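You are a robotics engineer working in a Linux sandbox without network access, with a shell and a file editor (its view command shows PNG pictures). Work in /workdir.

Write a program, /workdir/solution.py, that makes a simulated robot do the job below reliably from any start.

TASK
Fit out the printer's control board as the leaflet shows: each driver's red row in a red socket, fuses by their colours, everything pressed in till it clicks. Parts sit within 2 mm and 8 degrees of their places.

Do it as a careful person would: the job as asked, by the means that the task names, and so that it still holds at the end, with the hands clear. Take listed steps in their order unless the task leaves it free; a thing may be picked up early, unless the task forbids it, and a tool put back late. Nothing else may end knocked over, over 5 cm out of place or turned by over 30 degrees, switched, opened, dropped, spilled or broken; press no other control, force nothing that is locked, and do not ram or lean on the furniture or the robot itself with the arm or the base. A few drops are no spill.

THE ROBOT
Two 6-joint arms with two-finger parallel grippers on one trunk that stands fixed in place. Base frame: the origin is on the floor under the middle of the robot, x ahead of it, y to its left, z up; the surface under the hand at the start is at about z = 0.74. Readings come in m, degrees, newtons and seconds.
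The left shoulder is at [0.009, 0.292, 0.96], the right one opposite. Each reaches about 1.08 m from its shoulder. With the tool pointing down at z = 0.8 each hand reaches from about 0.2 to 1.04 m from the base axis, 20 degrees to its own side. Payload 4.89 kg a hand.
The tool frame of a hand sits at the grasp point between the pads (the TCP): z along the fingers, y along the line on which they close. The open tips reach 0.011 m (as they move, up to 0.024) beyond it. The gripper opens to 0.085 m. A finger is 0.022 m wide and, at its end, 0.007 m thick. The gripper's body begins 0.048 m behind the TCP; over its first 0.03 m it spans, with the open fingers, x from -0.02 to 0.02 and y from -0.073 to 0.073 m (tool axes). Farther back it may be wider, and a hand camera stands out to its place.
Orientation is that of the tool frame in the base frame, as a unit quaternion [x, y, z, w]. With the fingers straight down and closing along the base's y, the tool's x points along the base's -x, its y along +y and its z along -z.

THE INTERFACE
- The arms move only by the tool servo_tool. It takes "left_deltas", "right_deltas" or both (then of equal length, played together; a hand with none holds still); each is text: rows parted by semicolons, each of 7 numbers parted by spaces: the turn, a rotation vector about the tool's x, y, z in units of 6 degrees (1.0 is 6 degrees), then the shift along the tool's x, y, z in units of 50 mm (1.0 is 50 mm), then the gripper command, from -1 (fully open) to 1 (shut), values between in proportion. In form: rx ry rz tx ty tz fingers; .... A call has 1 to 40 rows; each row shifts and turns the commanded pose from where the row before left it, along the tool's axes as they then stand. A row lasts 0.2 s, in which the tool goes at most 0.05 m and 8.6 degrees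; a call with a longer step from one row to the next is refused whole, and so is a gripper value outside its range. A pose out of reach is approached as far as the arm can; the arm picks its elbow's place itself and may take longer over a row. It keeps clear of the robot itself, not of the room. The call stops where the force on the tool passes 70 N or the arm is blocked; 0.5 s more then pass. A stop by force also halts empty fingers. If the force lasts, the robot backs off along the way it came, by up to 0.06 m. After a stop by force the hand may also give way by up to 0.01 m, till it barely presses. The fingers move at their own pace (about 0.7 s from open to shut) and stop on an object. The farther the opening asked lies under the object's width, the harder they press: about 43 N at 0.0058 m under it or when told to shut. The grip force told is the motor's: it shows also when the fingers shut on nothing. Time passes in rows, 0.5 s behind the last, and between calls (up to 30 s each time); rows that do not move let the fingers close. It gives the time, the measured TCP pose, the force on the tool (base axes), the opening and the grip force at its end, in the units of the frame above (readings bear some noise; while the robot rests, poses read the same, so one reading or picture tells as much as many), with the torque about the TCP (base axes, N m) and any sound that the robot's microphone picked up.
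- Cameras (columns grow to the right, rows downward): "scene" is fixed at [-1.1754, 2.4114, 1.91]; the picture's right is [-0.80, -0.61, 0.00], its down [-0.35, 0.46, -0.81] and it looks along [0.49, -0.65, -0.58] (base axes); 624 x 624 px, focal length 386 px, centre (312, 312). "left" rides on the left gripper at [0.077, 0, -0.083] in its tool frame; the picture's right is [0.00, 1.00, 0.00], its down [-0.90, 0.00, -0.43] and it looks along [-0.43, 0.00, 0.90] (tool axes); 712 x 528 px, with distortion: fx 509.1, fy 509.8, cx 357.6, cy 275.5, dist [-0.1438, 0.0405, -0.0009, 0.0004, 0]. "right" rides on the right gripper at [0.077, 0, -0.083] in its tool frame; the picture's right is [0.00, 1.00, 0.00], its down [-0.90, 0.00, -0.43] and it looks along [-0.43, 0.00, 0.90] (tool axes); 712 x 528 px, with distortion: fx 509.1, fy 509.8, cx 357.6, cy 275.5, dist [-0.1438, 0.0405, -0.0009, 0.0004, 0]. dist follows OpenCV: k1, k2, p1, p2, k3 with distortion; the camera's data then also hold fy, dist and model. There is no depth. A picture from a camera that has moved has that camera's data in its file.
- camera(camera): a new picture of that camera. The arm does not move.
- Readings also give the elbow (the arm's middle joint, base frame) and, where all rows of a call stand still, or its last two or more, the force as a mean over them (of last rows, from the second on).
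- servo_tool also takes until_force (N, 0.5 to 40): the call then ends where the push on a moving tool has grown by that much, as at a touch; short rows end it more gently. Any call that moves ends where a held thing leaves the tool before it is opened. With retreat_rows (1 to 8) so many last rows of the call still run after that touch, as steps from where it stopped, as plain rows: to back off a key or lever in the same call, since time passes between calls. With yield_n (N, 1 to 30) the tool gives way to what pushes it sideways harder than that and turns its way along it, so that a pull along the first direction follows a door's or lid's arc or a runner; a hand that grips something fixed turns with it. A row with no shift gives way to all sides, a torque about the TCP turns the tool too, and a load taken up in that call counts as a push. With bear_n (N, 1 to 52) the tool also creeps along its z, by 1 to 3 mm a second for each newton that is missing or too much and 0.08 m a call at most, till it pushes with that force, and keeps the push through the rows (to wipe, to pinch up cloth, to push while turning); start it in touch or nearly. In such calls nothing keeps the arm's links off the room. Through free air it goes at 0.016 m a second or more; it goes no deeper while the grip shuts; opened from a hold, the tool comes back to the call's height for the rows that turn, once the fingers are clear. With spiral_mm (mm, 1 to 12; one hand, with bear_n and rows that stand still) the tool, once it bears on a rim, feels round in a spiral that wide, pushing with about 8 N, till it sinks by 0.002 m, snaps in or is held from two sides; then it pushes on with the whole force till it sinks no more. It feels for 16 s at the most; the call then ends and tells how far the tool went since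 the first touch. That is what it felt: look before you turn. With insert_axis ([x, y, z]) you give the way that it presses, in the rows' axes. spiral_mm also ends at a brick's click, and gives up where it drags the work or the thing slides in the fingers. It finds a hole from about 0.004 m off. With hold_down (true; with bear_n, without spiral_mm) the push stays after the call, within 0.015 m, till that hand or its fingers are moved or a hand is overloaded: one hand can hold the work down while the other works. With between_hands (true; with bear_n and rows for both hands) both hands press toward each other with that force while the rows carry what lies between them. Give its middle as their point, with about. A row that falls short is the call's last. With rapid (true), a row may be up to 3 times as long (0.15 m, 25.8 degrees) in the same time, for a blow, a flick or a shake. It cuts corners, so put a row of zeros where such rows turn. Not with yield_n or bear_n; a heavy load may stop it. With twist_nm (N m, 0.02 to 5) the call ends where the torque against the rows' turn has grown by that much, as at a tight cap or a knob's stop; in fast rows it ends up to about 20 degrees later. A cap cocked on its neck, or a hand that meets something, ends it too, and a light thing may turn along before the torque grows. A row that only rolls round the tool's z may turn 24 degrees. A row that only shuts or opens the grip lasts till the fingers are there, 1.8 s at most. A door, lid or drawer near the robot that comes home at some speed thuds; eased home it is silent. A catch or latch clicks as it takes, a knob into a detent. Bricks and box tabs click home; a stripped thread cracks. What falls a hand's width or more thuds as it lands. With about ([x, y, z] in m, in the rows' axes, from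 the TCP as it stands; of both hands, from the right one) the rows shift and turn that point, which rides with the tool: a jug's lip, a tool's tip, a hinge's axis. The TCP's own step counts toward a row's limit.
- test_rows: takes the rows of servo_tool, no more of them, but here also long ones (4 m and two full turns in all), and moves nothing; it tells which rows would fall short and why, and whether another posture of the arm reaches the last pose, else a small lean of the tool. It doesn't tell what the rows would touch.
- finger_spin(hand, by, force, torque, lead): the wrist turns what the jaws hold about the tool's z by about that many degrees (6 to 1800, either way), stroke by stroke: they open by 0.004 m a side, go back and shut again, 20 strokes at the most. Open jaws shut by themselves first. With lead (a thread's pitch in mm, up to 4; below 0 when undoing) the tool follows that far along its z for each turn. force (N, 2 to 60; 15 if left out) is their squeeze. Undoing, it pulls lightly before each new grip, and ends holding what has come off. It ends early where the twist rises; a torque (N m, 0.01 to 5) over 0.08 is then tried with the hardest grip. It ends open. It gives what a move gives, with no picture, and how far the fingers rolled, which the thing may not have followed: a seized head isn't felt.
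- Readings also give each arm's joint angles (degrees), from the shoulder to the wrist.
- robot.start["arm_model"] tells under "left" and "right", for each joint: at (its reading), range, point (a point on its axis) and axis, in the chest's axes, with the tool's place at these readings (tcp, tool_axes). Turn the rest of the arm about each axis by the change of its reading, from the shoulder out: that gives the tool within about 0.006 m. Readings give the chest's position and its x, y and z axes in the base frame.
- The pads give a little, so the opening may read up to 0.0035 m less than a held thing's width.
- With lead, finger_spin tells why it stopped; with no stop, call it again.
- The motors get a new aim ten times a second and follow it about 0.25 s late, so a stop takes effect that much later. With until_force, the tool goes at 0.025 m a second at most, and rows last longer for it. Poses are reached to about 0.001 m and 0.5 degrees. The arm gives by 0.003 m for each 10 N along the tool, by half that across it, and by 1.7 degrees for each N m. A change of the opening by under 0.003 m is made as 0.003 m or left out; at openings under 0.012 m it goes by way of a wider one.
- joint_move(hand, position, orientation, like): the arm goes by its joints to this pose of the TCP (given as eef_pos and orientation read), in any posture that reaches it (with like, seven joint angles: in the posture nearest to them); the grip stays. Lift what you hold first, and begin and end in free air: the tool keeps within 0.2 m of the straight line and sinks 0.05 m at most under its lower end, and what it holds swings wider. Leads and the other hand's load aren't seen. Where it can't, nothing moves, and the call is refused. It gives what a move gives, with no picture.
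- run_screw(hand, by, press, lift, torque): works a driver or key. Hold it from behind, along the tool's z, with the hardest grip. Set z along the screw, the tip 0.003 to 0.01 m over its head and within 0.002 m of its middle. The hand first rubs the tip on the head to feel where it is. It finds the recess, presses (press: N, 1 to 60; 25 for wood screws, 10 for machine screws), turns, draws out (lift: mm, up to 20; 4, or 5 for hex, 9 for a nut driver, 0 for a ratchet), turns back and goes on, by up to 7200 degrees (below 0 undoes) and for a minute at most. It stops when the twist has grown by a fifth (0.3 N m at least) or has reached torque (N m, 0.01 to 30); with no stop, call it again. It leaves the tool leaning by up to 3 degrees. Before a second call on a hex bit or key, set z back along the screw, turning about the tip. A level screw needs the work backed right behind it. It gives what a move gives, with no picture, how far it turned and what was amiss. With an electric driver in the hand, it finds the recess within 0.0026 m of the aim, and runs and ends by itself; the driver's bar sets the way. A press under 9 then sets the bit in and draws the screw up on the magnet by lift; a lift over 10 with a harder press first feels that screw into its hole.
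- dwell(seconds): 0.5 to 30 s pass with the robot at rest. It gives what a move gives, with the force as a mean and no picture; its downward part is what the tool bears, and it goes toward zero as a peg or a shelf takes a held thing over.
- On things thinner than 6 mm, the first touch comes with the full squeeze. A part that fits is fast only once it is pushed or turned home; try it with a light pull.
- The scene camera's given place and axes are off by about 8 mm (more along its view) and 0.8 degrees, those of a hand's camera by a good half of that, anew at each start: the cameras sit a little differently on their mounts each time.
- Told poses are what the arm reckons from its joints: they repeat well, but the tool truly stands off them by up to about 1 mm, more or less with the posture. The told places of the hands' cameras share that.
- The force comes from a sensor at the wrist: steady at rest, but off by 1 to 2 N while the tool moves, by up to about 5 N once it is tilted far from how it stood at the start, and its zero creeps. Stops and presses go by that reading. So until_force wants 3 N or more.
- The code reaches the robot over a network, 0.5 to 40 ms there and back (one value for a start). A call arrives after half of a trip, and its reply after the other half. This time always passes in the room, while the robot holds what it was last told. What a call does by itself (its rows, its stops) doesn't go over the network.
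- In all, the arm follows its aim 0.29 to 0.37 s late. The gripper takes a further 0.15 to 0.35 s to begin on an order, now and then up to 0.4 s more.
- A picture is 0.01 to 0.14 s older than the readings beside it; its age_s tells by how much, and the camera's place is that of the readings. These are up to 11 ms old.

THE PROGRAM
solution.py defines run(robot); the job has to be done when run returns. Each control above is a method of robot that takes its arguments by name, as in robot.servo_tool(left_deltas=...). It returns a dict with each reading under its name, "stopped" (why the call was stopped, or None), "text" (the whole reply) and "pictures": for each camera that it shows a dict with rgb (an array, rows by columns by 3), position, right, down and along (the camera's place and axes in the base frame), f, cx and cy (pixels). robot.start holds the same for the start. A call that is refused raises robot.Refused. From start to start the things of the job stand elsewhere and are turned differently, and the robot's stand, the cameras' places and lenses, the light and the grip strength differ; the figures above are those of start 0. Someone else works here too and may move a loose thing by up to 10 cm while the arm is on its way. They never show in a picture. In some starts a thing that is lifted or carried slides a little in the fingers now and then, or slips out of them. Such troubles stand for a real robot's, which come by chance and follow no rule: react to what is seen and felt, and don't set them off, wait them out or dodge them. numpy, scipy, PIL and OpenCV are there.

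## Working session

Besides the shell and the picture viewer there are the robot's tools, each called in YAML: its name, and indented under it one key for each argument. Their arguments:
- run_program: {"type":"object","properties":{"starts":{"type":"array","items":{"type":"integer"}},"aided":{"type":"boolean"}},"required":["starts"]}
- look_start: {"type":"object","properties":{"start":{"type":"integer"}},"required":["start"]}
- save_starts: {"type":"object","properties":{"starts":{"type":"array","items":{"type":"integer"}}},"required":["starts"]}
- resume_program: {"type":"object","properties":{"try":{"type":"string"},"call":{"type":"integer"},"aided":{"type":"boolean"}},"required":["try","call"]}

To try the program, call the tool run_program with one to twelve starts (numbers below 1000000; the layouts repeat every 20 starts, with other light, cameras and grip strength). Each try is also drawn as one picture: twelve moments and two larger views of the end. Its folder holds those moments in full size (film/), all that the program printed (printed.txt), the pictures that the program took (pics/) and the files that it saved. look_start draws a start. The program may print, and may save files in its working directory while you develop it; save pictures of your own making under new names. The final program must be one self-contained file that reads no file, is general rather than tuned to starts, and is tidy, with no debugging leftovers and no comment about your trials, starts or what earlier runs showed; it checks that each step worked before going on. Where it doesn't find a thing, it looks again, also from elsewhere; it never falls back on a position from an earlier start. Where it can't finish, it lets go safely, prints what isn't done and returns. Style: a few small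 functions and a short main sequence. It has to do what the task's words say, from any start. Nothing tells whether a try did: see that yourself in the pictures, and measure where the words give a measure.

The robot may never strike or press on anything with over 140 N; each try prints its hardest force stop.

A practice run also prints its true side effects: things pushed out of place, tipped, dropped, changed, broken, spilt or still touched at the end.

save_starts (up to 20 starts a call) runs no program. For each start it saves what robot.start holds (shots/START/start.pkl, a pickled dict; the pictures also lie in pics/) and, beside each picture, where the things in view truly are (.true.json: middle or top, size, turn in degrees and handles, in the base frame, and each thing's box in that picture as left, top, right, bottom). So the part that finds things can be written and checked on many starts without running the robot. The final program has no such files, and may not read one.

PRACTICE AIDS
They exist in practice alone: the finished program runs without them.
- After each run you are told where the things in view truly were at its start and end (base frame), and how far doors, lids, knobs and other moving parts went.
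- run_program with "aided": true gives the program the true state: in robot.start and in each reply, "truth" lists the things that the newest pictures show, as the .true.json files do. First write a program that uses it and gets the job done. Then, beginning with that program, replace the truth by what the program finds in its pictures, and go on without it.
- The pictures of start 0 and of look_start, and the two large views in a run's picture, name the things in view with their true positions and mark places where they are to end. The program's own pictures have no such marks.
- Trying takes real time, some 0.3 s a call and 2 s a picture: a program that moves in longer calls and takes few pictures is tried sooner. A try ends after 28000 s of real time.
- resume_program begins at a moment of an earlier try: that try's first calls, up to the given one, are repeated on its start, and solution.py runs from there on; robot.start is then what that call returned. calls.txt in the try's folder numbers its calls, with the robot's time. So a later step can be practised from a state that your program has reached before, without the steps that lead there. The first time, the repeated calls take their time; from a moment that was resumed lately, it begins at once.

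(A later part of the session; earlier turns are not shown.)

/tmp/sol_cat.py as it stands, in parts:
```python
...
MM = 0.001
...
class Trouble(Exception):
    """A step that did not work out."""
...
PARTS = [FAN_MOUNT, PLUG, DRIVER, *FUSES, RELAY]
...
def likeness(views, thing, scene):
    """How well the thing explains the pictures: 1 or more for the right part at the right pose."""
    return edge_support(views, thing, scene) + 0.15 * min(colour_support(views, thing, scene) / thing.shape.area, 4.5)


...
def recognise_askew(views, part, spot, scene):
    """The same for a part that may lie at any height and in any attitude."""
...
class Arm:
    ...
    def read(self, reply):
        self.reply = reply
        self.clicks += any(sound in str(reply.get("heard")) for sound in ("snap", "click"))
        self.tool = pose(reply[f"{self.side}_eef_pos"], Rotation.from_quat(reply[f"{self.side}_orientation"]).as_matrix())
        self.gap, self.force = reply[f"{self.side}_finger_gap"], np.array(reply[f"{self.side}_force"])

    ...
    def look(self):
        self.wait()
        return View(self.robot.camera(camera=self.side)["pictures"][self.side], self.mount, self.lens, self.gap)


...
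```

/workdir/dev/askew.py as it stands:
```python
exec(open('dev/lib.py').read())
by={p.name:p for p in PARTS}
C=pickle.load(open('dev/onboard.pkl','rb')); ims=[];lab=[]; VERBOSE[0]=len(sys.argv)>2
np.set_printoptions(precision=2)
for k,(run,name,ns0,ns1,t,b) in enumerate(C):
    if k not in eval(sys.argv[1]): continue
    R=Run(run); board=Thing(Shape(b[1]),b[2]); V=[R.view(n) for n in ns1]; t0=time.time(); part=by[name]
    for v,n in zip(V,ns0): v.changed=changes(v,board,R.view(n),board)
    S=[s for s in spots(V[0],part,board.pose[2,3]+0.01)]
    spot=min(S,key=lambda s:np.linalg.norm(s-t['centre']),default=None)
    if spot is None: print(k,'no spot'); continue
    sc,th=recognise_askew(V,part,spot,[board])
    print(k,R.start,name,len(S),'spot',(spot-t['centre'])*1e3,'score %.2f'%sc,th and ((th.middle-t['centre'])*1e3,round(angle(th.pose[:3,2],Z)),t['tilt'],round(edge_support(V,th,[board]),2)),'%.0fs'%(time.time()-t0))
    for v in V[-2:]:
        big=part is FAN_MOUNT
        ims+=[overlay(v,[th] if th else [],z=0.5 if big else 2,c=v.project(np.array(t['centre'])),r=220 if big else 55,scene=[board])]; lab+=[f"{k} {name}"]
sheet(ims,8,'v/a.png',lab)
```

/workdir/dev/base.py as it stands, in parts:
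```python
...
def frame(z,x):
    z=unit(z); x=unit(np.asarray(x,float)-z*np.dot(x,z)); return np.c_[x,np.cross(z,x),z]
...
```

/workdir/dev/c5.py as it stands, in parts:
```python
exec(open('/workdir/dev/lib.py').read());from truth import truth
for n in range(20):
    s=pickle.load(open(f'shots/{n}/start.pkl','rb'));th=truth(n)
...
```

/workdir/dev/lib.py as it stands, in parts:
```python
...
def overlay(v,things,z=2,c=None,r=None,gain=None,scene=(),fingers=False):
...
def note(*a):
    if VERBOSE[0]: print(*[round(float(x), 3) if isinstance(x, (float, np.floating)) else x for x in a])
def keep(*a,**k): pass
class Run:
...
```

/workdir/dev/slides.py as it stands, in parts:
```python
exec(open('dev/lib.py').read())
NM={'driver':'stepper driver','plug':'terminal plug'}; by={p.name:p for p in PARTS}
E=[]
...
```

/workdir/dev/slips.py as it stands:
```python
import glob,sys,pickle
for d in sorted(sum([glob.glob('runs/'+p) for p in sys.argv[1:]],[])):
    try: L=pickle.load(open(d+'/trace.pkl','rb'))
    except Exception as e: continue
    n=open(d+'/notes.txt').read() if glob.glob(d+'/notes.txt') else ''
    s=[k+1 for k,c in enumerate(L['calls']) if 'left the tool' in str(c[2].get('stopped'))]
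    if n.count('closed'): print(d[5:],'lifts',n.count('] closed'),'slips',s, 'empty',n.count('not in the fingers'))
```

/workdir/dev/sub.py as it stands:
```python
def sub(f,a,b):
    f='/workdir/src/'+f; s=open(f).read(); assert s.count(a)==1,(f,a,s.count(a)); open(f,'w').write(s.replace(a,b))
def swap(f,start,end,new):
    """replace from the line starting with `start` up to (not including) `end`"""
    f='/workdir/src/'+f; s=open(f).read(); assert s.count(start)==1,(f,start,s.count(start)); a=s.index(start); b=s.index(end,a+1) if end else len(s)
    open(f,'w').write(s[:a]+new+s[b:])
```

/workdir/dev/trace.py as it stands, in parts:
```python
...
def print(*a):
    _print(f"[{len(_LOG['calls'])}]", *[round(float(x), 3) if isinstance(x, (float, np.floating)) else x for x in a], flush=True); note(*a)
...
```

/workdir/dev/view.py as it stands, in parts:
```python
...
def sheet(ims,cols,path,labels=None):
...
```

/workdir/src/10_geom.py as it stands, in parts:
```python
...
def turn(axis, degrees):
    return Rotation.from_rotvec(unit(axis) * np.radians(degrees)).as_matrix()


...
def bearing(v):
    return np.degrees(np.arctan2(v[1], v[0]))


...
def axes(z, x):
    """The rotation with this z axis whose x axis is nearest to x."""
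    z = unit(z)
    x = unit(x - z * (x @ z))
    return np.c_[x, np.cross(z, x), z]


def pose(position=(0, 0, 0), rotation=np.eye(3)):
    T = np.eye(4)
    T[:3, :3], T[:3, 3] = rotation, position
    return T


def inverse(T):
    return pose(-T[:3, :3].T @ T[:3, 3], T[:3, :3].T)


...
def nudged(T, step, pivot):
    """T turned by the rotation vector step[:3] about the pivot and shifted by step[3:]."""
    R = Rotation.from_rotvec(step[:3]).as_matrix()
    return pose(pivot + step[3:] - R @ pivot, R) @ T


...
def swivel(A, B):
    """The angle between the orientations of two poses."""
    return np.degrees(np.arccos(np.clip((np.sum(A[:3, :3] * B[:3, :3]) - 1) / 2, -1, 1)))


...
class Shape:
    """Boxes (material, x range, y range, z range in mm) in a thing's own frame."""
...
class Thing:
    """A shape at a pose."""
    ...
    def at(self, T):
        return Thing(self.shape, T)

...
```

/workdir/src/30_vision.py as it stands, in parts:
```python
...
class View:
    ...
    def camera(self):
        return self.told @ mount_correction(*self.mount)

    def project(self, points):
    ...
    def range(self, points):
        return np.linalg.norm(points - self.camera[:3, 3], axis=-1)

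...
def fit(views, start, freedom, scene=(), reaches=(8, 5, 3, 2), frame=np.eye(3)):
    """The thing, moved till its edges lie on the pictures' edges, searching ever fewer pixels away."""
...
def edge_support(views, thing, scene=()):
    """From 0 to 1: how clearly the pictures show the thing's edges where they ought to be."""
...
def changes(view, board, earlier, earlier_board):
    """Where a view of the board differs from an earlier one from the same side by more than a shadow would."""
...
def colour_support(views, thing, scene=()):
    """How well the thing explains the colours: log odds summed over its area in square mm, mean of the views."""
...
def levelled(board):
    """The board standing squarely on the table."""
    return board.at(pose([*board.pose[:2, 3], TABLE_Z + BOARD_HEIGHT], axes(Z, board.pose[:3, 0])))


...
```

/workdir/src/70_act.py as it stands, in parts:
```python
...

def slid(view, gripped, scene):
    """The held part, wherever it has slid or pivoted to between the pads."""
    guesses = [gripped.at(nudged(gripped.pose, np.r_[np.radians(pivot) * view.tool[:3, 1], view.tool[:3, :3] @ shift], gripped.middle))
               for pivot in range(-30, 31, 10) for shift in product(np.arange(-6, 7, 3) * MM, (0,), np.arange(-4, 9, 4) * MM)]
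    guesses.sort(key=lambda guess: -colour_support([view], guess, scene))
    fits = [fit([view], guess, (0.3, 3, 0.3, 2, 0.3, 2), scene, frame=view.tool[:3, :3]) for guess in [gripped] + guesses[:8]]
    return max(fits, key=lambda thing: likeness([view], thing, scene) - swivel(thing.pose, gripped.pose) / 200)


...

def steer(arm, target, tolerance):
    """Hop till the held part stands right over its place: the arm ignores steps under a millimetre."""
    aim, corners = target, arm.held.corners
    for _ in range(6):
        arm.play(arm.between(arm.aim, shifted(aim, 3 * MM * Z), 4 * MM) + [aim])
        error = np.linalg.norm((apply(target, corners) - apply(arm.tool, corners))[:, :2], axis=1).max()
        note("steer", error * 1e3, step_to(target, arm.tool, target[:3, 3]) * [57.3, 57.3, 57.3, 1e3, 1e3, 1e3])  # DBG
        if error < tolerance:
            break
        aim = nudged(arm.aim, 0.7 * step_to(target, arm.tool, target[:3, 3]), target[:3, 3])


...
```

View /workdir/v/a.png

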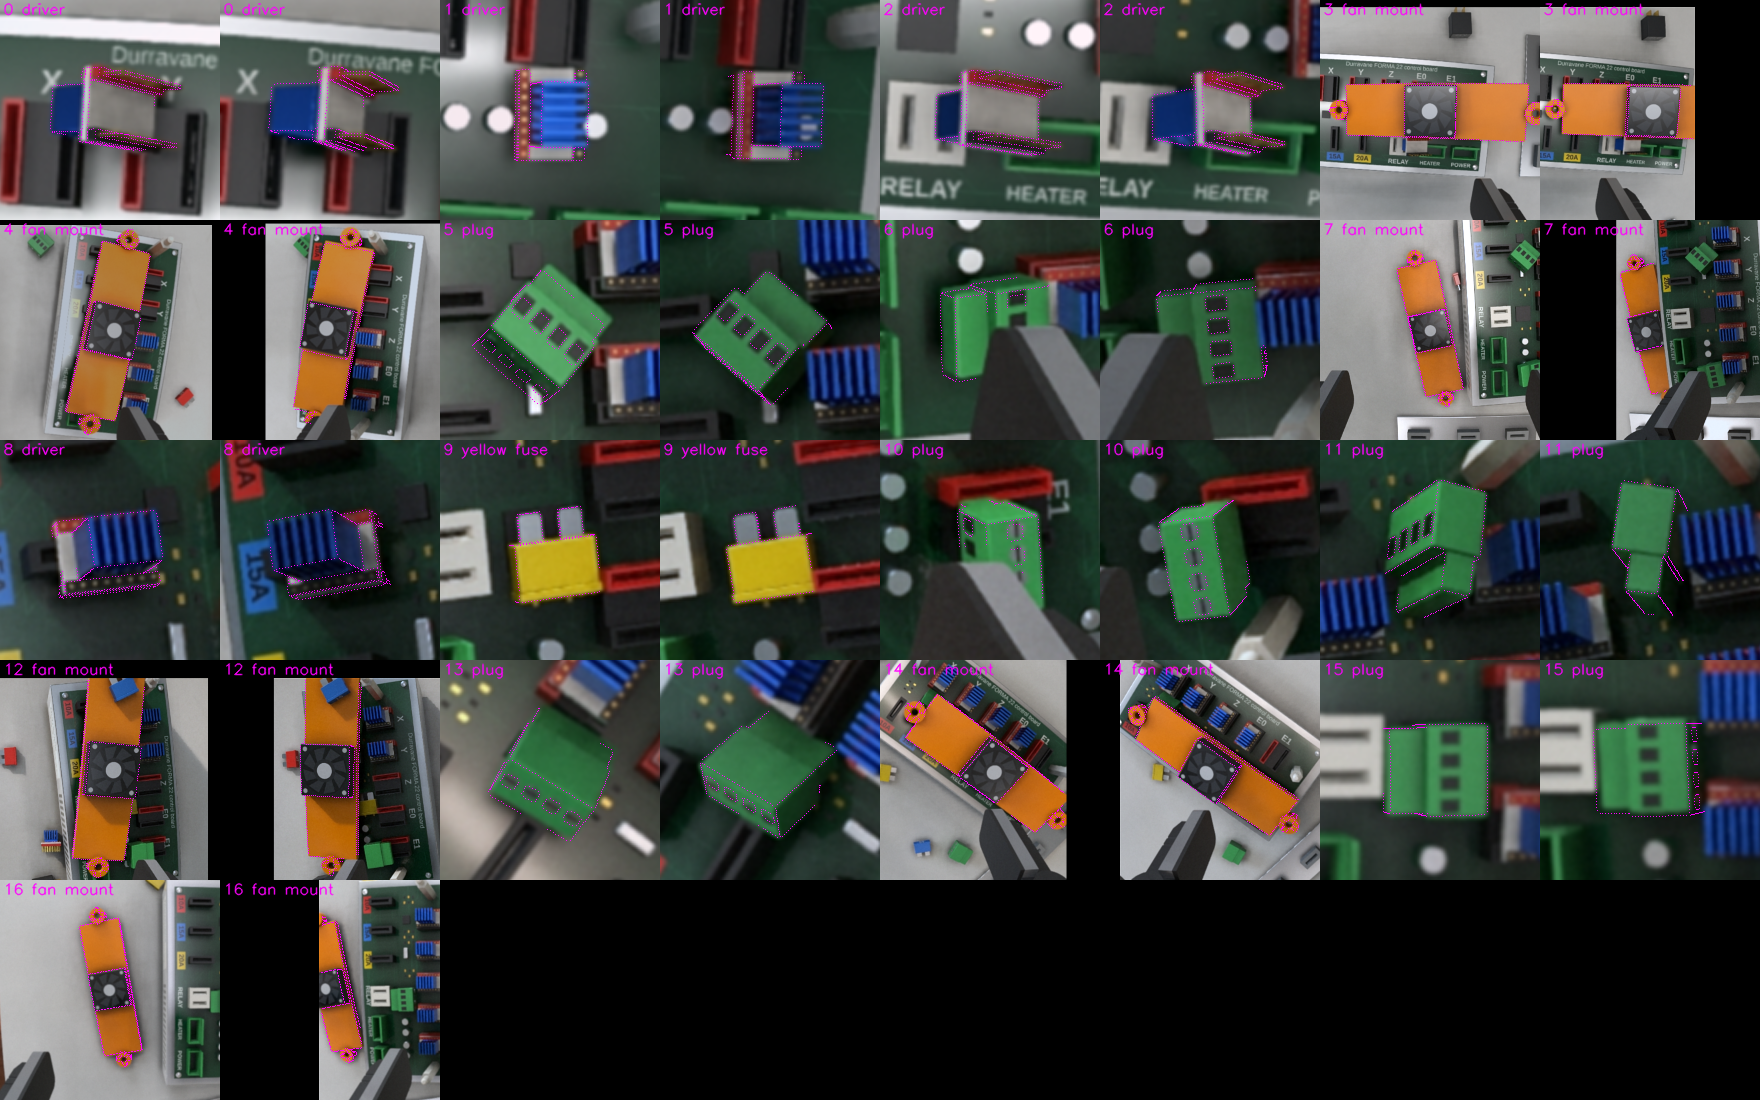

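```bash
cd /workdir
grep -h '] inspect' runs/02[2345]_*/notes.txt | awk '{k=$4; if($5=="fuse")k="fuse"; print k,$3}' | python3 -c "
import sys,collections,numpy as np
D=collections.defaultdict(list)
for l in sys.stdin:
    k,v=l.split(); D[k].append(float(v))
for k,v in D.items(): print(k,len(v),np.percentile(v,[0,2,10,50,100]).round(2))"; python3 dev/touches.py '020_*' '024_*' '025_*' | cut -c1-170 | tail -45; grep -h -A12 'checkpoint fan' runs/020_start2/notes.txt | cut -c1-200 | head -3; grep -h 'press' runs/020_start2/notes.txt | tail -8 | cut -c1-150
```

```text
plug 61 [0.64 0.88 0.95 1.14 1.36]
fuse 83 [0.81 0.85 0.97 1.11 1.23]
fan 22 [0.36 0.41 0.86 1.02 1.12]
relay 26 [0.5  0.65 0.92 1.09 1.16]
driver 218 [0.68 0.73 0.81 0.98 1.18]
None 6 [0. 0. 0. 0. 0.]
driver 80 ok 55 touch [-6.2 -5.7 -4.9 -2.6 -0.2] bear [-6.5 -5.9 -5.3 -3.5 -3.2] end [-8.6 -7.3 -6.6 -4.9 -4.4]
   first tries not ok [('0_start5', '[275]', -8.78, -14.34, 52.0), ('0_start9', '[269]', -1.92, -1.82, 0), ('0_start9', '[326]', -2.54, -2.54, 0), ('4_start13', '[547]', 
fuse rim [-2.0, -1.5, -1.5, -1.3, -0.9, -0.7, -0.6, -0.6, -0.3, -0.2, -0.2, -0.1]
fuse 12 ok 12 touch [-1.8 -1.5 -0.9 -0.6 -0.3] bear [-2.7 -2.  -1.2 -0.7 -0.7] end [-8.5 -8.  -7.  -6.2 -5.7]
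   first tries not ok []
relay rim [-4.7, -3.9, -1.1, 0.2]
relay 4 ok 4 touch [-5.3 -5.3 -3.3 -1.1 -0.9] bear [-5.4 -5.4 -3.4 -1.2 -1.1] end [-12.1 -11.9 -10.   -7.8  -7.5]
   first tries not ok []
plug rim [-1.2, -0.7, -0.5, -0.3, 0.1, 1.4]
plug 6 ok 6 touch [-2.9 -2.4 -1.5 -0.5  0. ] bear [-3.  -2.6 -1.6 -1.2 -1.1] end [-9.7 -9.  -8.2 -7.9 -7.8]
   first tries not ok []
mount 4 ok 4 touch [-6.1 -5.9 -5.2 -3.4 -2.8] bear [-6.2 -6.2 -5.9 -5.5 -5.4] end [-8.  -7.8 -7.1 -6.8 -6.8]
   first tries not ok []
[651] == checkpoint fan mount
[657] inspect 1.057 fan mount [ 670.86 -241.07  748.71] tilt 0.3 xz 0.00 yz -0.00 yaw -83.2 low 1.1 [-0.75 -0.16  0.52]
[657] plan 0.724 40.0 0.275 0.04 fan mount [ 852.97 -260.44  834.56] tilt 0.1 xz 0.00 yz 0.00 yaw -90.2 low 87.2
[595] pressed [ 0.05 -0.65 -7.95] [-0.01  0.07 -0.1 ] [ 0.3 -0.4  2.8] 11.2 None [([0.8, -0.302, 0.805], -90.0, 1)]
[645] press 16 [ 800.9 -332.7  838.5] [-4.4 -0.3 17. ] None
[646] press 24 [ 800.9 -332.6  833.2] [-4.6  0.  15.9] snap
[648] pressed [-0.04 -0.72 -8.27] [-0.03 -0.1   0.09] [-0.3  0.1  3.4] 11.2 None [([0.801, -0.332, 0.805], -90.0, 1)]
[677] press 16 [ 853.  -261.8  854.9] [-2.7 -1.1 16. ] None
[678] press 24 [ 853.  -261.8  854.8] [-4.6 -1.5 23.1] None
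[679] press 32 [ 853.  -261.9  853.7] [-6.2 -2.  30. ] snap
[681] pressed [-0.11 -0.49 -6.95] [-0.1   0.07  0.31] [ 0.1 -2.3  1.9] 40.0 None [([0.853, -0.26, 0.833], -90.0, 0)]
```

```bash
cd /workdir; awk -F'[][]' '$2>=262 && $2<=300' runs/020_start5/notes.txt | grep -v steer | cut -c1-210; grep -h '] inspect 0\.[0-7]' runs/02[2345]_*/notes.txt -H | cut -c6-150 | grep -v driver
```

```text
[265] sight held [-0.8   0.22 -0.63] [-0.03  0.08  0.03] 0.589 board [ 0.32 -0.02  0.17] 794.6 0.026 0.657
[266] lower [-0.04  0.06  0.94] [0.3 0.5 0. ] None
[268] has slid? [ 0.   -0.05 -0.01] 0.441
[268] sight held [-7.23  0.   11.25] [-0.02  7.98  0.03] 0.572 board [-0.02  0.02 -0.33] 794.2 -0.023 0.579
[275] lower [0.2 0.4 0.7] [-0.4  0.4  0.5] None
[275] touch [-0.13  0.23 -8.78] [-0.11  0.18  0.05] [-0.4  0.4  0.5] 14.1 None [([0.661, 0.538, 0.815], 96.0, 8)]
[276] bear [ -0.11   0.37 -14.34] [-0.29  0.02  0.2 ] [-1.9 -0.1  7.8] 14.1 None [([0.661, 0.537, 0.81], 96.0, 8)]
[277] press 16 [661.6 533.4 833. ] [-4.1 -1.2 16.1] None
[278] press 24 [661.6 533.4 833. ] [-6.1 -4.1 25.1] None
[279] press 32 [661.7 532.7 832.5] [-7.3 -4.5 31.3] None
[280] press 40 [661.8 532.5 832.3] [-9.8 -4.5 40.1] None
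[281] press 46 [661.8 532.4 832.2] [-9.9 -6.9 46.6] None
[282] press 52 [661.9 532.4 832.1] [-11.2  -7.1  52.1] None
[283] press 52 [661.9 532.4 832.1] [-13.4  -8.3  55. ] None
[286] has slid? [ 0.35 -0.    0.  ] 0.279
[286] sight held [ 2.19 -0.   -4.91] [ 0.    9.14 -0.  ] 0.342 board [-0.03 -0.14  0.3 ] 794.5 -0.04 0.568
[286] driver: it has shifted in the fingers
[289] lower [-0.48  0.91  0.59] [0.4 1.3 2.9] None
[295] board [684.13 520.26 786.69] 96.339 [    0.62 11399.32     0.24  1893.92]
022_start23/notes.txt:[77] inspect 0.356 fan mount [ 564.18 -130.83  747.13] tilt 0.0 xz -0.00 yz 0.00 yaw 79.0 low -0.2 [-91.47   2.54  -1.55]
022_start23/notes.txt:[119] inspect 0.498 relay [974.51 191.49 747.03] tilt 90.0 xz 0.00 yz 1.00 yaw 81.6 low -0.7 [ 3.19 -4.58 -0.88]
023_start38/notes.txt:[96] inspect 0.492 fan mount [ 575.64 -259.37  746.79] tilt 0.2 xz -0.00 yz -0.00 yaw -90.1 low -0.6 [-82.08  40.21  -1.81]
024_start13/notes.txt:[981] inspect 0.64 plug [672.22 172.11 751.37] tilt 0.1 xz -0.00 yz 0.00 yaw 88.3 low 0.3 [3.36 0.06 0.32]
```

```bash
cd /workdir; cat runs/02[045]_*/printed.txt | grep -v 'dropped\|cpu\|inserting' | sed 's/^\[[0-9]*\] //' | cut -c1-80 | sort | uniq -c | sort -rn | head -30; cat > /tmp/ed.py <<'E'
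exec(open('dev/sub.py').read())
f='70_act.py'
swap(f,'def slid(','def steer','''def slid(view, gripped, scene, frame):
    """The held part, wherever it has slid or pivoted to between the pads."""
    guesses = [gripped.at(nudged(gripped.pose, np.r_[np.radians(pivot) * frame[:, 1], shift * MM * frame[:, 0]], gripped.middle))
               for pivot in range(-20, 21, 5) for shift in np.arange(-6, 6.1, 1.5)]
    guesses.sort(key=lambda guess: -colour_support([view], guess, scene))
    fits = [fit([view], guess, (0.2, 2, 0.3, 1.5, 0.3, 0.1), scene, (5, 3, 2), frame) for guess in [gripped] + guesses[:10]]
    return max(fits, key=lambda thing: likeness([view], thing, scene) - swivel(thing.pose, gripped.pose) / 100)


def sight(bench, carry):
    """Correct the held part's pose in the fingers, and the board's pose, from a new picture.

    One picture tells little about the part's distance and tilt, so these stay as they were unless it has clearly slid.
    """
    view, board = bench.arm.look(), levelled(bench.board)
    gripped = bench.arm.held.at(view.tool @ bench.arm.held.pose)
    line = axes(gripped.middle - view.camera[:3, 3], view.tool[:3, 0])
    held = fit([view], gripped, (0.2, 0.2, 0.3, 0.5, 0.3, 0.1), [board], frame=line)
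    if edge_support([view], held, [board]) < 0.55:
        other = slid(view, gripped, [board], line)
        note("has slid?", (other.middle - gripped.middle) @ line * 1e3, swivel(other.pose, gripped.pose), np.array([(edge_support([view], t, [board]), likeness([view], t, [board])) for t in (held, other)]).ravel())  # DBG
        if likeness([view], other, [board]) > likeness([view], held, [board]) + 0.1 + swivel(other.pose, held.pose) / 100:
            held = other
    board = fit([view], board, (0.1, 0.1, 0.5, 1.5, 1.5, 0.7), [held])
    note("sight held", (held.middle - gripped.middle) @ view.tool[:3, :3] * 1e3, Rotation.from_matrix(held.pose[:3, :3] @ gripped.pose[:3, :3].T).as_rotvec(degrees=True) @ view.tool[:3, :3], edge_support([view], held, [board]), "board", (board.middle - bench.board.middle) * 1e3, round(board.pose[2, 3] * 1e3, 1), bearing(board.pose[:3, 0]) - bearing(bench.board.pose[:3, 0]), edge_support([view], board, [held])); keep("sight", held, board, gripped)  # DBG
    if edge_support([view], board, [held]) < 0.3:
        raise Trouble("the board is not where it was")
    bench.arm.held, bench.board = held.at(inverse(view.tool) @ held.pose), board
    if edge_support([view], held, [board]) < 0.22 or swivel(bench.arm.held.pose, inverse(carry.grip)) > 12:
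        raise Trouble("it has shifted in the fingers")
    flipped = held.at(held.pose @ pose(rotation=turn(Z, 180)))
    if held.shape.keyed and likeness([view], flipped, [board]) > likeness([view], held, [board]) + 0.05:
        raise Trouble("it is the wrong way round")


''')
E
python3 /tmp/ed.py; cat > dev/slides2.py <<'E'
exec(open('dev/lib.py').read())
NM={'driver':'stepper driver','plug':'terminal plug'}; by={p.name:p for p in PARTS}
np.set_printoptions(precision=1); ims=[];lab=[]; n=0; t0=time.time(); F=[]
for d in sorted(sum([glob.glob('runs/'+p) for p in sys.argv[1:]],[])):
    R=Run(d.split('/')[-1]); fresh=False
    for nt in R.log['notes']:
        if nt[1]=='inspect': fresh=True
        if nt[1]=='sight' and fresh:
            fresh=False; held,board,gr=[Thing(by.get(a) or Shape(b),T) for a,b,T in nt[2]]; r=R.calls[nt[0]-1][2]; v=R.view(nt[0]); n+=1
            t=min([t for t in r['truth'] if t['name']==NM.get(held.shape.name,held.shape.name)],key=lambda t:np.linalg.norm(t['centre']-gr.middle),default=None)
            if not t: continue
            line=axes(gr.middle-v.camera[:3,3],v.tool[:3,0]); c=fit([v],gr,(0.2,0.2,0.3,0.5,0.3,0.1),[board],frame=line); s=edge_support([v],c,[board])
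            if c.shape.keyed: F.append((c.shape.name,likeness([v],c,[board])-likeness([v],c.at(c.pose@pose(rotation=turn(Z,180))),[board])))
            if s<0.55:
                o=slid(v,gr,[board],line); g=likeness([v],o,[board])-likeness([v],c,[board]); L=lambda th:(th-gr.middle)@line*1e3
                if g>0.05 or s<0.36:
                    print(R.start,nt[0],c.shape.name,'true',L(t['centre']),t['tilt'],'narrow',L(c.middle),'wide',L(o.middle),'%.1f deg support %.2f -> %.2f gain %.2f'%(swivel(o.pose,gr.pose),s,edge_support([v],o,[board]),g))
                    ims+=[overlay(v,[th],z=1.5,c=v.project(gr.middle),r=75,scene=[board]) for th in (c,o)]; lab+=[f'{R.start} {nt[0]}','wide']
print(n,time.time()-t0)
for k in ('driver','plug'): print(k,np.sort([f for a,f in F if a==k])[:6]*100)
sheet(ims,8,'v/a.png',lab)
E
python3 dev/slides2.py '020_*' '024_*' '025_*'
```

```text
     18 driver: it is not where it was
     13 driver: it is not to be seen
      9 driver: it is not in the fingers
      8 plug: the fingers met something above it
      5 Traceback (most recent call last):
      5   File "solution.py", line 1497, in run
      5   File "<frozen runpy>", line 88, in _run_code
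      5   File "<frozen runpy>", line 203, in _run_module_as_main
      5     try: _run(_Robot(robot))
      5          ~~~~^^^^^^^^^^^^^^^
      4 driver: it has shifted in the fingers
      4 KeyError: 'size'
      4 Finished.
      4   File "solution.py", line 1442, in run
      4   File "solution.py", line 1438, in triple
      4     ~~~~~~^^
      4     triple()
      4     if max(t['size']) < 0.04 and c[2] > 0.785 and not any(np.linalg.norm(c - k) 
      4            ~^^^^^^^^
      3 red fuse it is not in the fingers
      3 plug: it has shifted in the fingers
      2 relay it is not where it was
      2 driver: it does not go in
      2 blue fuse it is not in the fingers
      2 Not done: plug
      2 Not done: driver
      1 yellow fuse: it is not in the fingers
      1 yellow fuse there is no way to take hold of it
2 208 driver true [ 0.5 -0.9 -0.4] 0 narrow [0.1 0.2 0. ] wide [ 0.2  0.1 -0. ] 3.6 deg support 0.53 -> 0.64 gain 0.13
2 524 relay true [-0.3  0.7  1. ] 0 narrow [-0.3 -0.2  0. ] wide [ 0.1 -0.1 -0. ] 4.1 deg support 0.24 -> 0.40 gain 0.16
5 625 plug true [-0.1  0.5 -0.2] 1 narrow [-0.3 -0.2  0. ] wide [-0.3  1.  -0. ] 0.4 deg support 0.32 -> 0.67 gain 0.39
5 672 plug true [-2.2  0.4  1. ] 1 narrow [ 0.4  0.4 -0. ] wide [-1.8 -0.2  0. ] 0.4 deg support 0.15 -> 0.33 gain 0.19
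5 738 plug true [ 0.5 -0.2 -0.6] 0 narrow [-0.1 -0.   0. ] wide [-0.1 -0.   0. ] 0.9 deg support 0.32 -> 0.32 gain -0.00
9 202 driver true [0.5 0.1 0.1] 0 narrow [-0.2  0.4 -0. ] wide [ 0.   0.4 -0. ] 6.9 deg support 0.49 -> 0.63 gain 0.13
9 263 driver true [0.2 0.6 0.3] 1 narrow [-0.1  0.2 -0. ] wide [ 0.1  0.4 -0. ] 7.1 deg support 0.55 -> 0.63 gain 0.10
9 316 driver true [-1.6  0.7  1.4] 1 narrow [-0.4  0.  -0. ] wide [-2.1  0.  -0. ] 0.5 deg support 0.21 -> 0.59 gain 0.44
9 709 relay true [ 0.4 -1.5 -0.1] 1 narrow [-0.7  0.1  0. ] wide [ 0.6  0.1 -0. ] 5.7 deg support 0.34 -> 0.51 gain 0.17
13 537 driver true [ 0.7 -0.6  0.2] 0 narrow [-0.3 -0.1 -0. ] wide [-0.3 -0.1 -0. ] 1.9 deg support 0.50 -> 0.59 gain 0.09
10 255 driver true [ 0.8 -0.8 -0.1] 0 narrow [-0.4  0.1 -0. ] wide [-0.5 -0.   0. ] 5.3 deg support 0.51 -> 0.58 gain 0.07
6 122 driver true [ 0.5  0.4 -0.5] 1 narrow [0.2 0.1 0. ] wide [ 0.4 -0.  -0. ] 8.5 deg support 0.42 -> 0.50 gain 0.09
6 175 driver true [-0.1 -0.4  0.9] 1 narrow [-0.5  0.   0. ] wide [-0.5  0.  -0. ] 2.3 deg support 0.44 -> 0.51 gain 0.07
6 230 driver true [ 0.7 -0.2 -0.2] 0 narrow [-0.1  0.  -0. ] wide [-0.1  0.  -0. ] 0.8 deg support 0.53 -> 0.61 gain 0.08
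6 339 driver true [0.6 0.  0.5] 1 narrow [-0.1  0.   0. ] wide [-0.1  0.1 -0. ] 2.0 deg support 0.47 -> 0.53 gain 0.05
94 103.49565839767456
driver [-2.8  3.6  4.5  5.2  5.3  5.3]
plug [ 3.4  5.   7.3  7.3 31.4 33.3]
```

View /workdir/v/a.png

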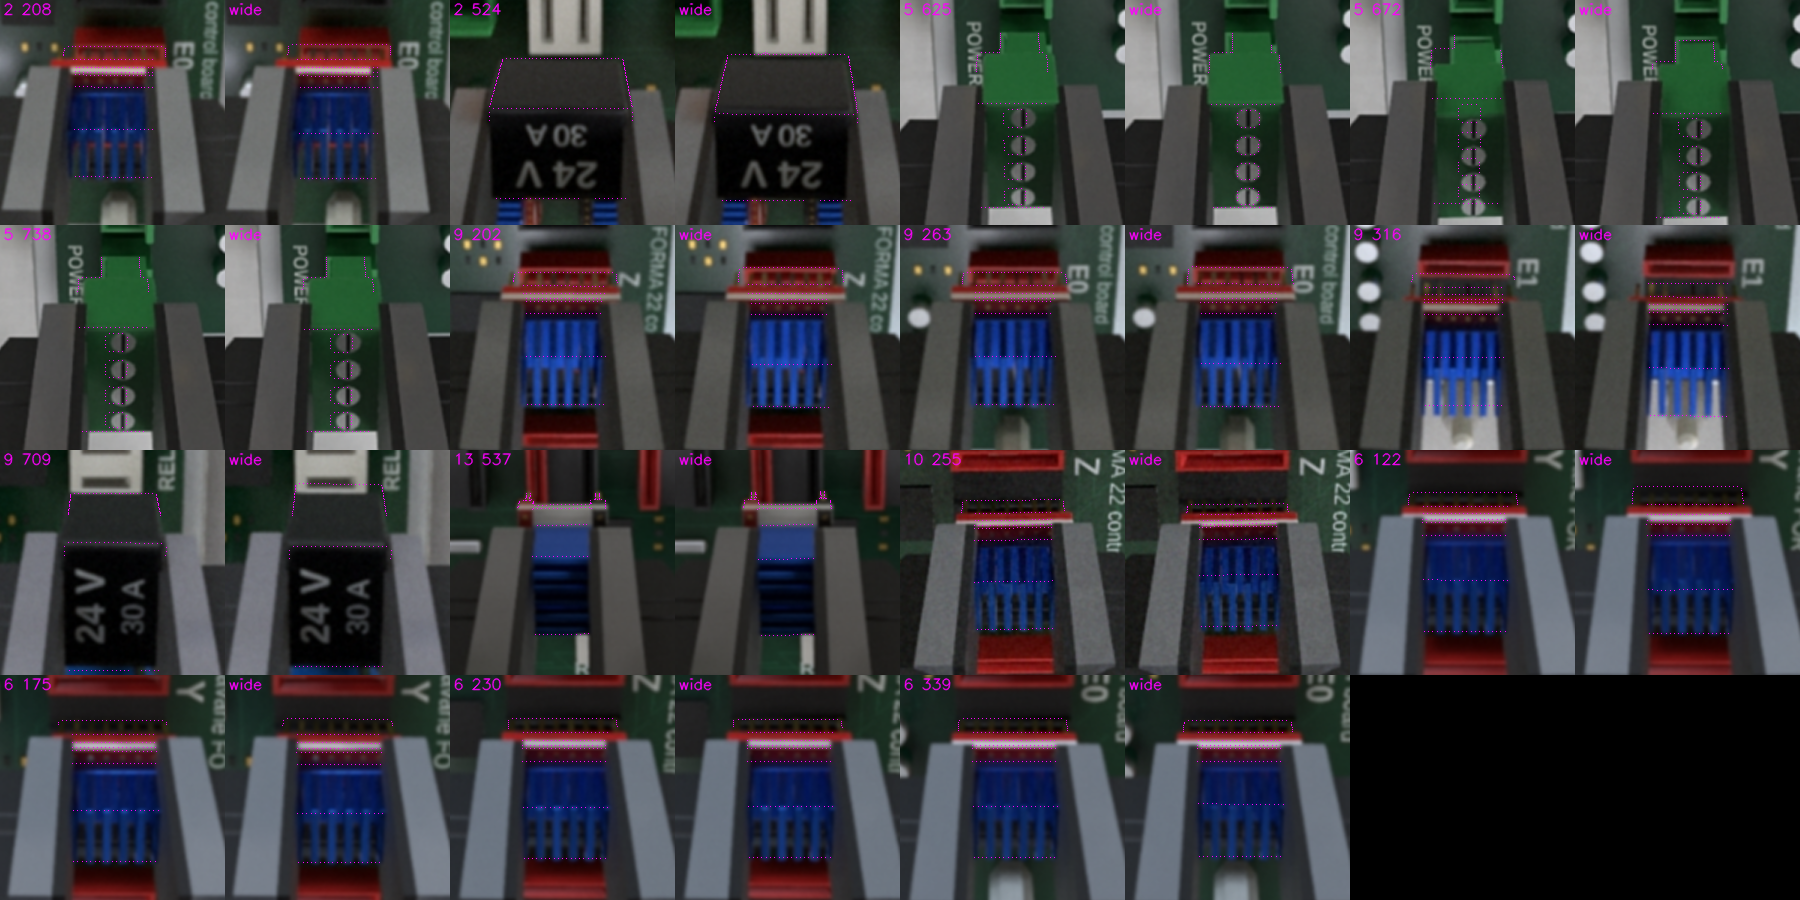

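```bash
cd /workdir; cat > /tmp/ed.py <<'E'
exec(open('dev/sub.py').read())
f='70_act.py'
swap(f,'def slid(','def steer','''def slid(view, held, scene, frame):
    """The held part, moved if the picture clearly shows that it has slid or pivoted between the pads."""
    guesses = [held.at(nudged(held.pose, np.r_[np.radians(pivot) * frame[:, 1], shift * MM * frame[:, 0]], held.middle))
               for pivot in range(-20, 21, 5) for shift in np.arange(-6, 6.1, 1.5)]
    guesses.sort(key=lambda guess: swivel(guess.pose, held.pose) * 5 - colour_support([view], guess, scene))
    fits = [fit([view], guess, (0.2, 0.3, 0.3, 1.5, 0.6, 0.1), scene, (5, 3, 2), frame) for guess in [held] + guesses[:12]]
    return max([held] + fits, key=lambda thing: likeness([view], thing, scene) + 0.1 * (thing is held) - swivel(thing.pose, held.pose) / 50)


def sight(bench, carry):
    """Correct the held part's pose in the fingers, and the board's pose, from a new picture.

    One picture tells little about the part's distance, so that stays as it was.
    """
    view, board = bench.arm.look(), levelled(bench.board)
    gripped = bench.arm.held.at(view.tool @ bench.arm.held.pose)
    line = axes(gripped.middle - view.camera[:3, 3], view.tool[:3, 0])
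    held = fit([view], gripped, (0.2, 0.2, 0.3, 0.5, 0.3, 0.1), [board], frame=line)
    if edge_support([view], held, [board]) < 0.55:
        before = held  # DBG
        held = slid(view, held, [board], line)
        if held is not before: note("has slid", (held.middle - gripped.middle) @ line * 1e3, swivel(held.pose, gripped.pose), np.array([(edge_support([view], t, [board]), likeness([view], t, [board])) for t in (before, held)]).ravel())  # DBG
    board = fit([view], board, (0.1, 0.1, 0.5, 1.5, 1.5, 0.7), [held])
    note("sight held", (held.middle - gripped.middle) @ view.tool[:3, :3] * 1e3, Rotation.from_matrix(held.pose[:3, :3] @ gripped.pose[:3, :3].T).as_rotvec(degrees=True) @ view.tool[:3, :3], edge_support([view], held, [board]), "board", (board.middle - bench.board.middle) * 1e3, round(board.pose[2, 3] * 1e3, 1), bearing(board.pose[:3, 0]) - bearing(bench.board.pose[:3, 0]), edge_support([view], board, [held])); keep("sight", held, board, gripped)  # DBG
    if edge_support([view], board, [held]) < 0.3:
        raise Trouble("the board is not where it was")
    bench.arm.held, bench.board = held.at(inverse(view.tool) @ held.pose), board
    if edge_support([view], held, [board]) < 0.22 or swivel(bench.arm.held.pose, inverse(carry.grip)) > 12:
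        raise Trouble("it has shifted in the fingers")
    flipped = held.at(held.pose @ pose(rotation=turn(Z, 180)))
    if held.shape.keyed and likeness([view], flipped, [board]) > likeness([view], held, [board]) + 0.06:
        raise Trouble("it is the wrong way round")


''')
E
python3 /tmp/ed.py; sed -i 's/o=slid(v,gr,/o=slid(v,c,/; s/if g>0.05 or s<0.36/if o is not c or s<0.36/' dev/slides2.py; python3 dev/slides2.py '020_*' '024_*' '025_*'
```

```text
2 524 relay true [-0.3  0.7  1. ] 0 narrow [-0.3 -0.2  0. ] wide [-0.9 -0.1 -0. ] 0.4 deg support 0.24 -> 0.38 gain 0.13
5 625 plug true [-0.1  0.5 -0.2] 1 narrow [-0.3 -0.2  0. ] wide [-0.3 -0.2  0. ] 0.1 deg support 0.32 -> 0.32 gain 0.00
5 672 plug true [-2.2  0.4  1. ] 1 narrow [ 0.4  0.4 -0. ] wide [-1.8  1.   0. ] 0.3 deg support 0.15 -> 0.61 gain 0.51
5 738 plug true [ 0.5 -0.2 -0.6] 0 narrow [-0.1 -0.   0. ] wide [-0.1 -0.   0. ] 0.1 deg support 0.32 -> 0.32 gain 0.00
9 316 driver true [-1.6  0.7  1.4] 1 narrow [-0.4  0.  -0. ] wide [-2.1  0.   0. ] 0.2 deg support 0.21 -> 0.59 gain 0.44
9 709 relay true [ 0.4 -1.5 -0.1] 1 narrow [-0.7  0.1  0. ] wide [-0.7  0.1  0. ] 0.0 deg support 0.34 -> 0.34 gain 0.00
94 113.61700892448425
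driver [-2.8  3.6  4.5  5.2  5.3  5.3]
plug [ 3.4  5.   7.3  7.3 31.4 33.3]
```

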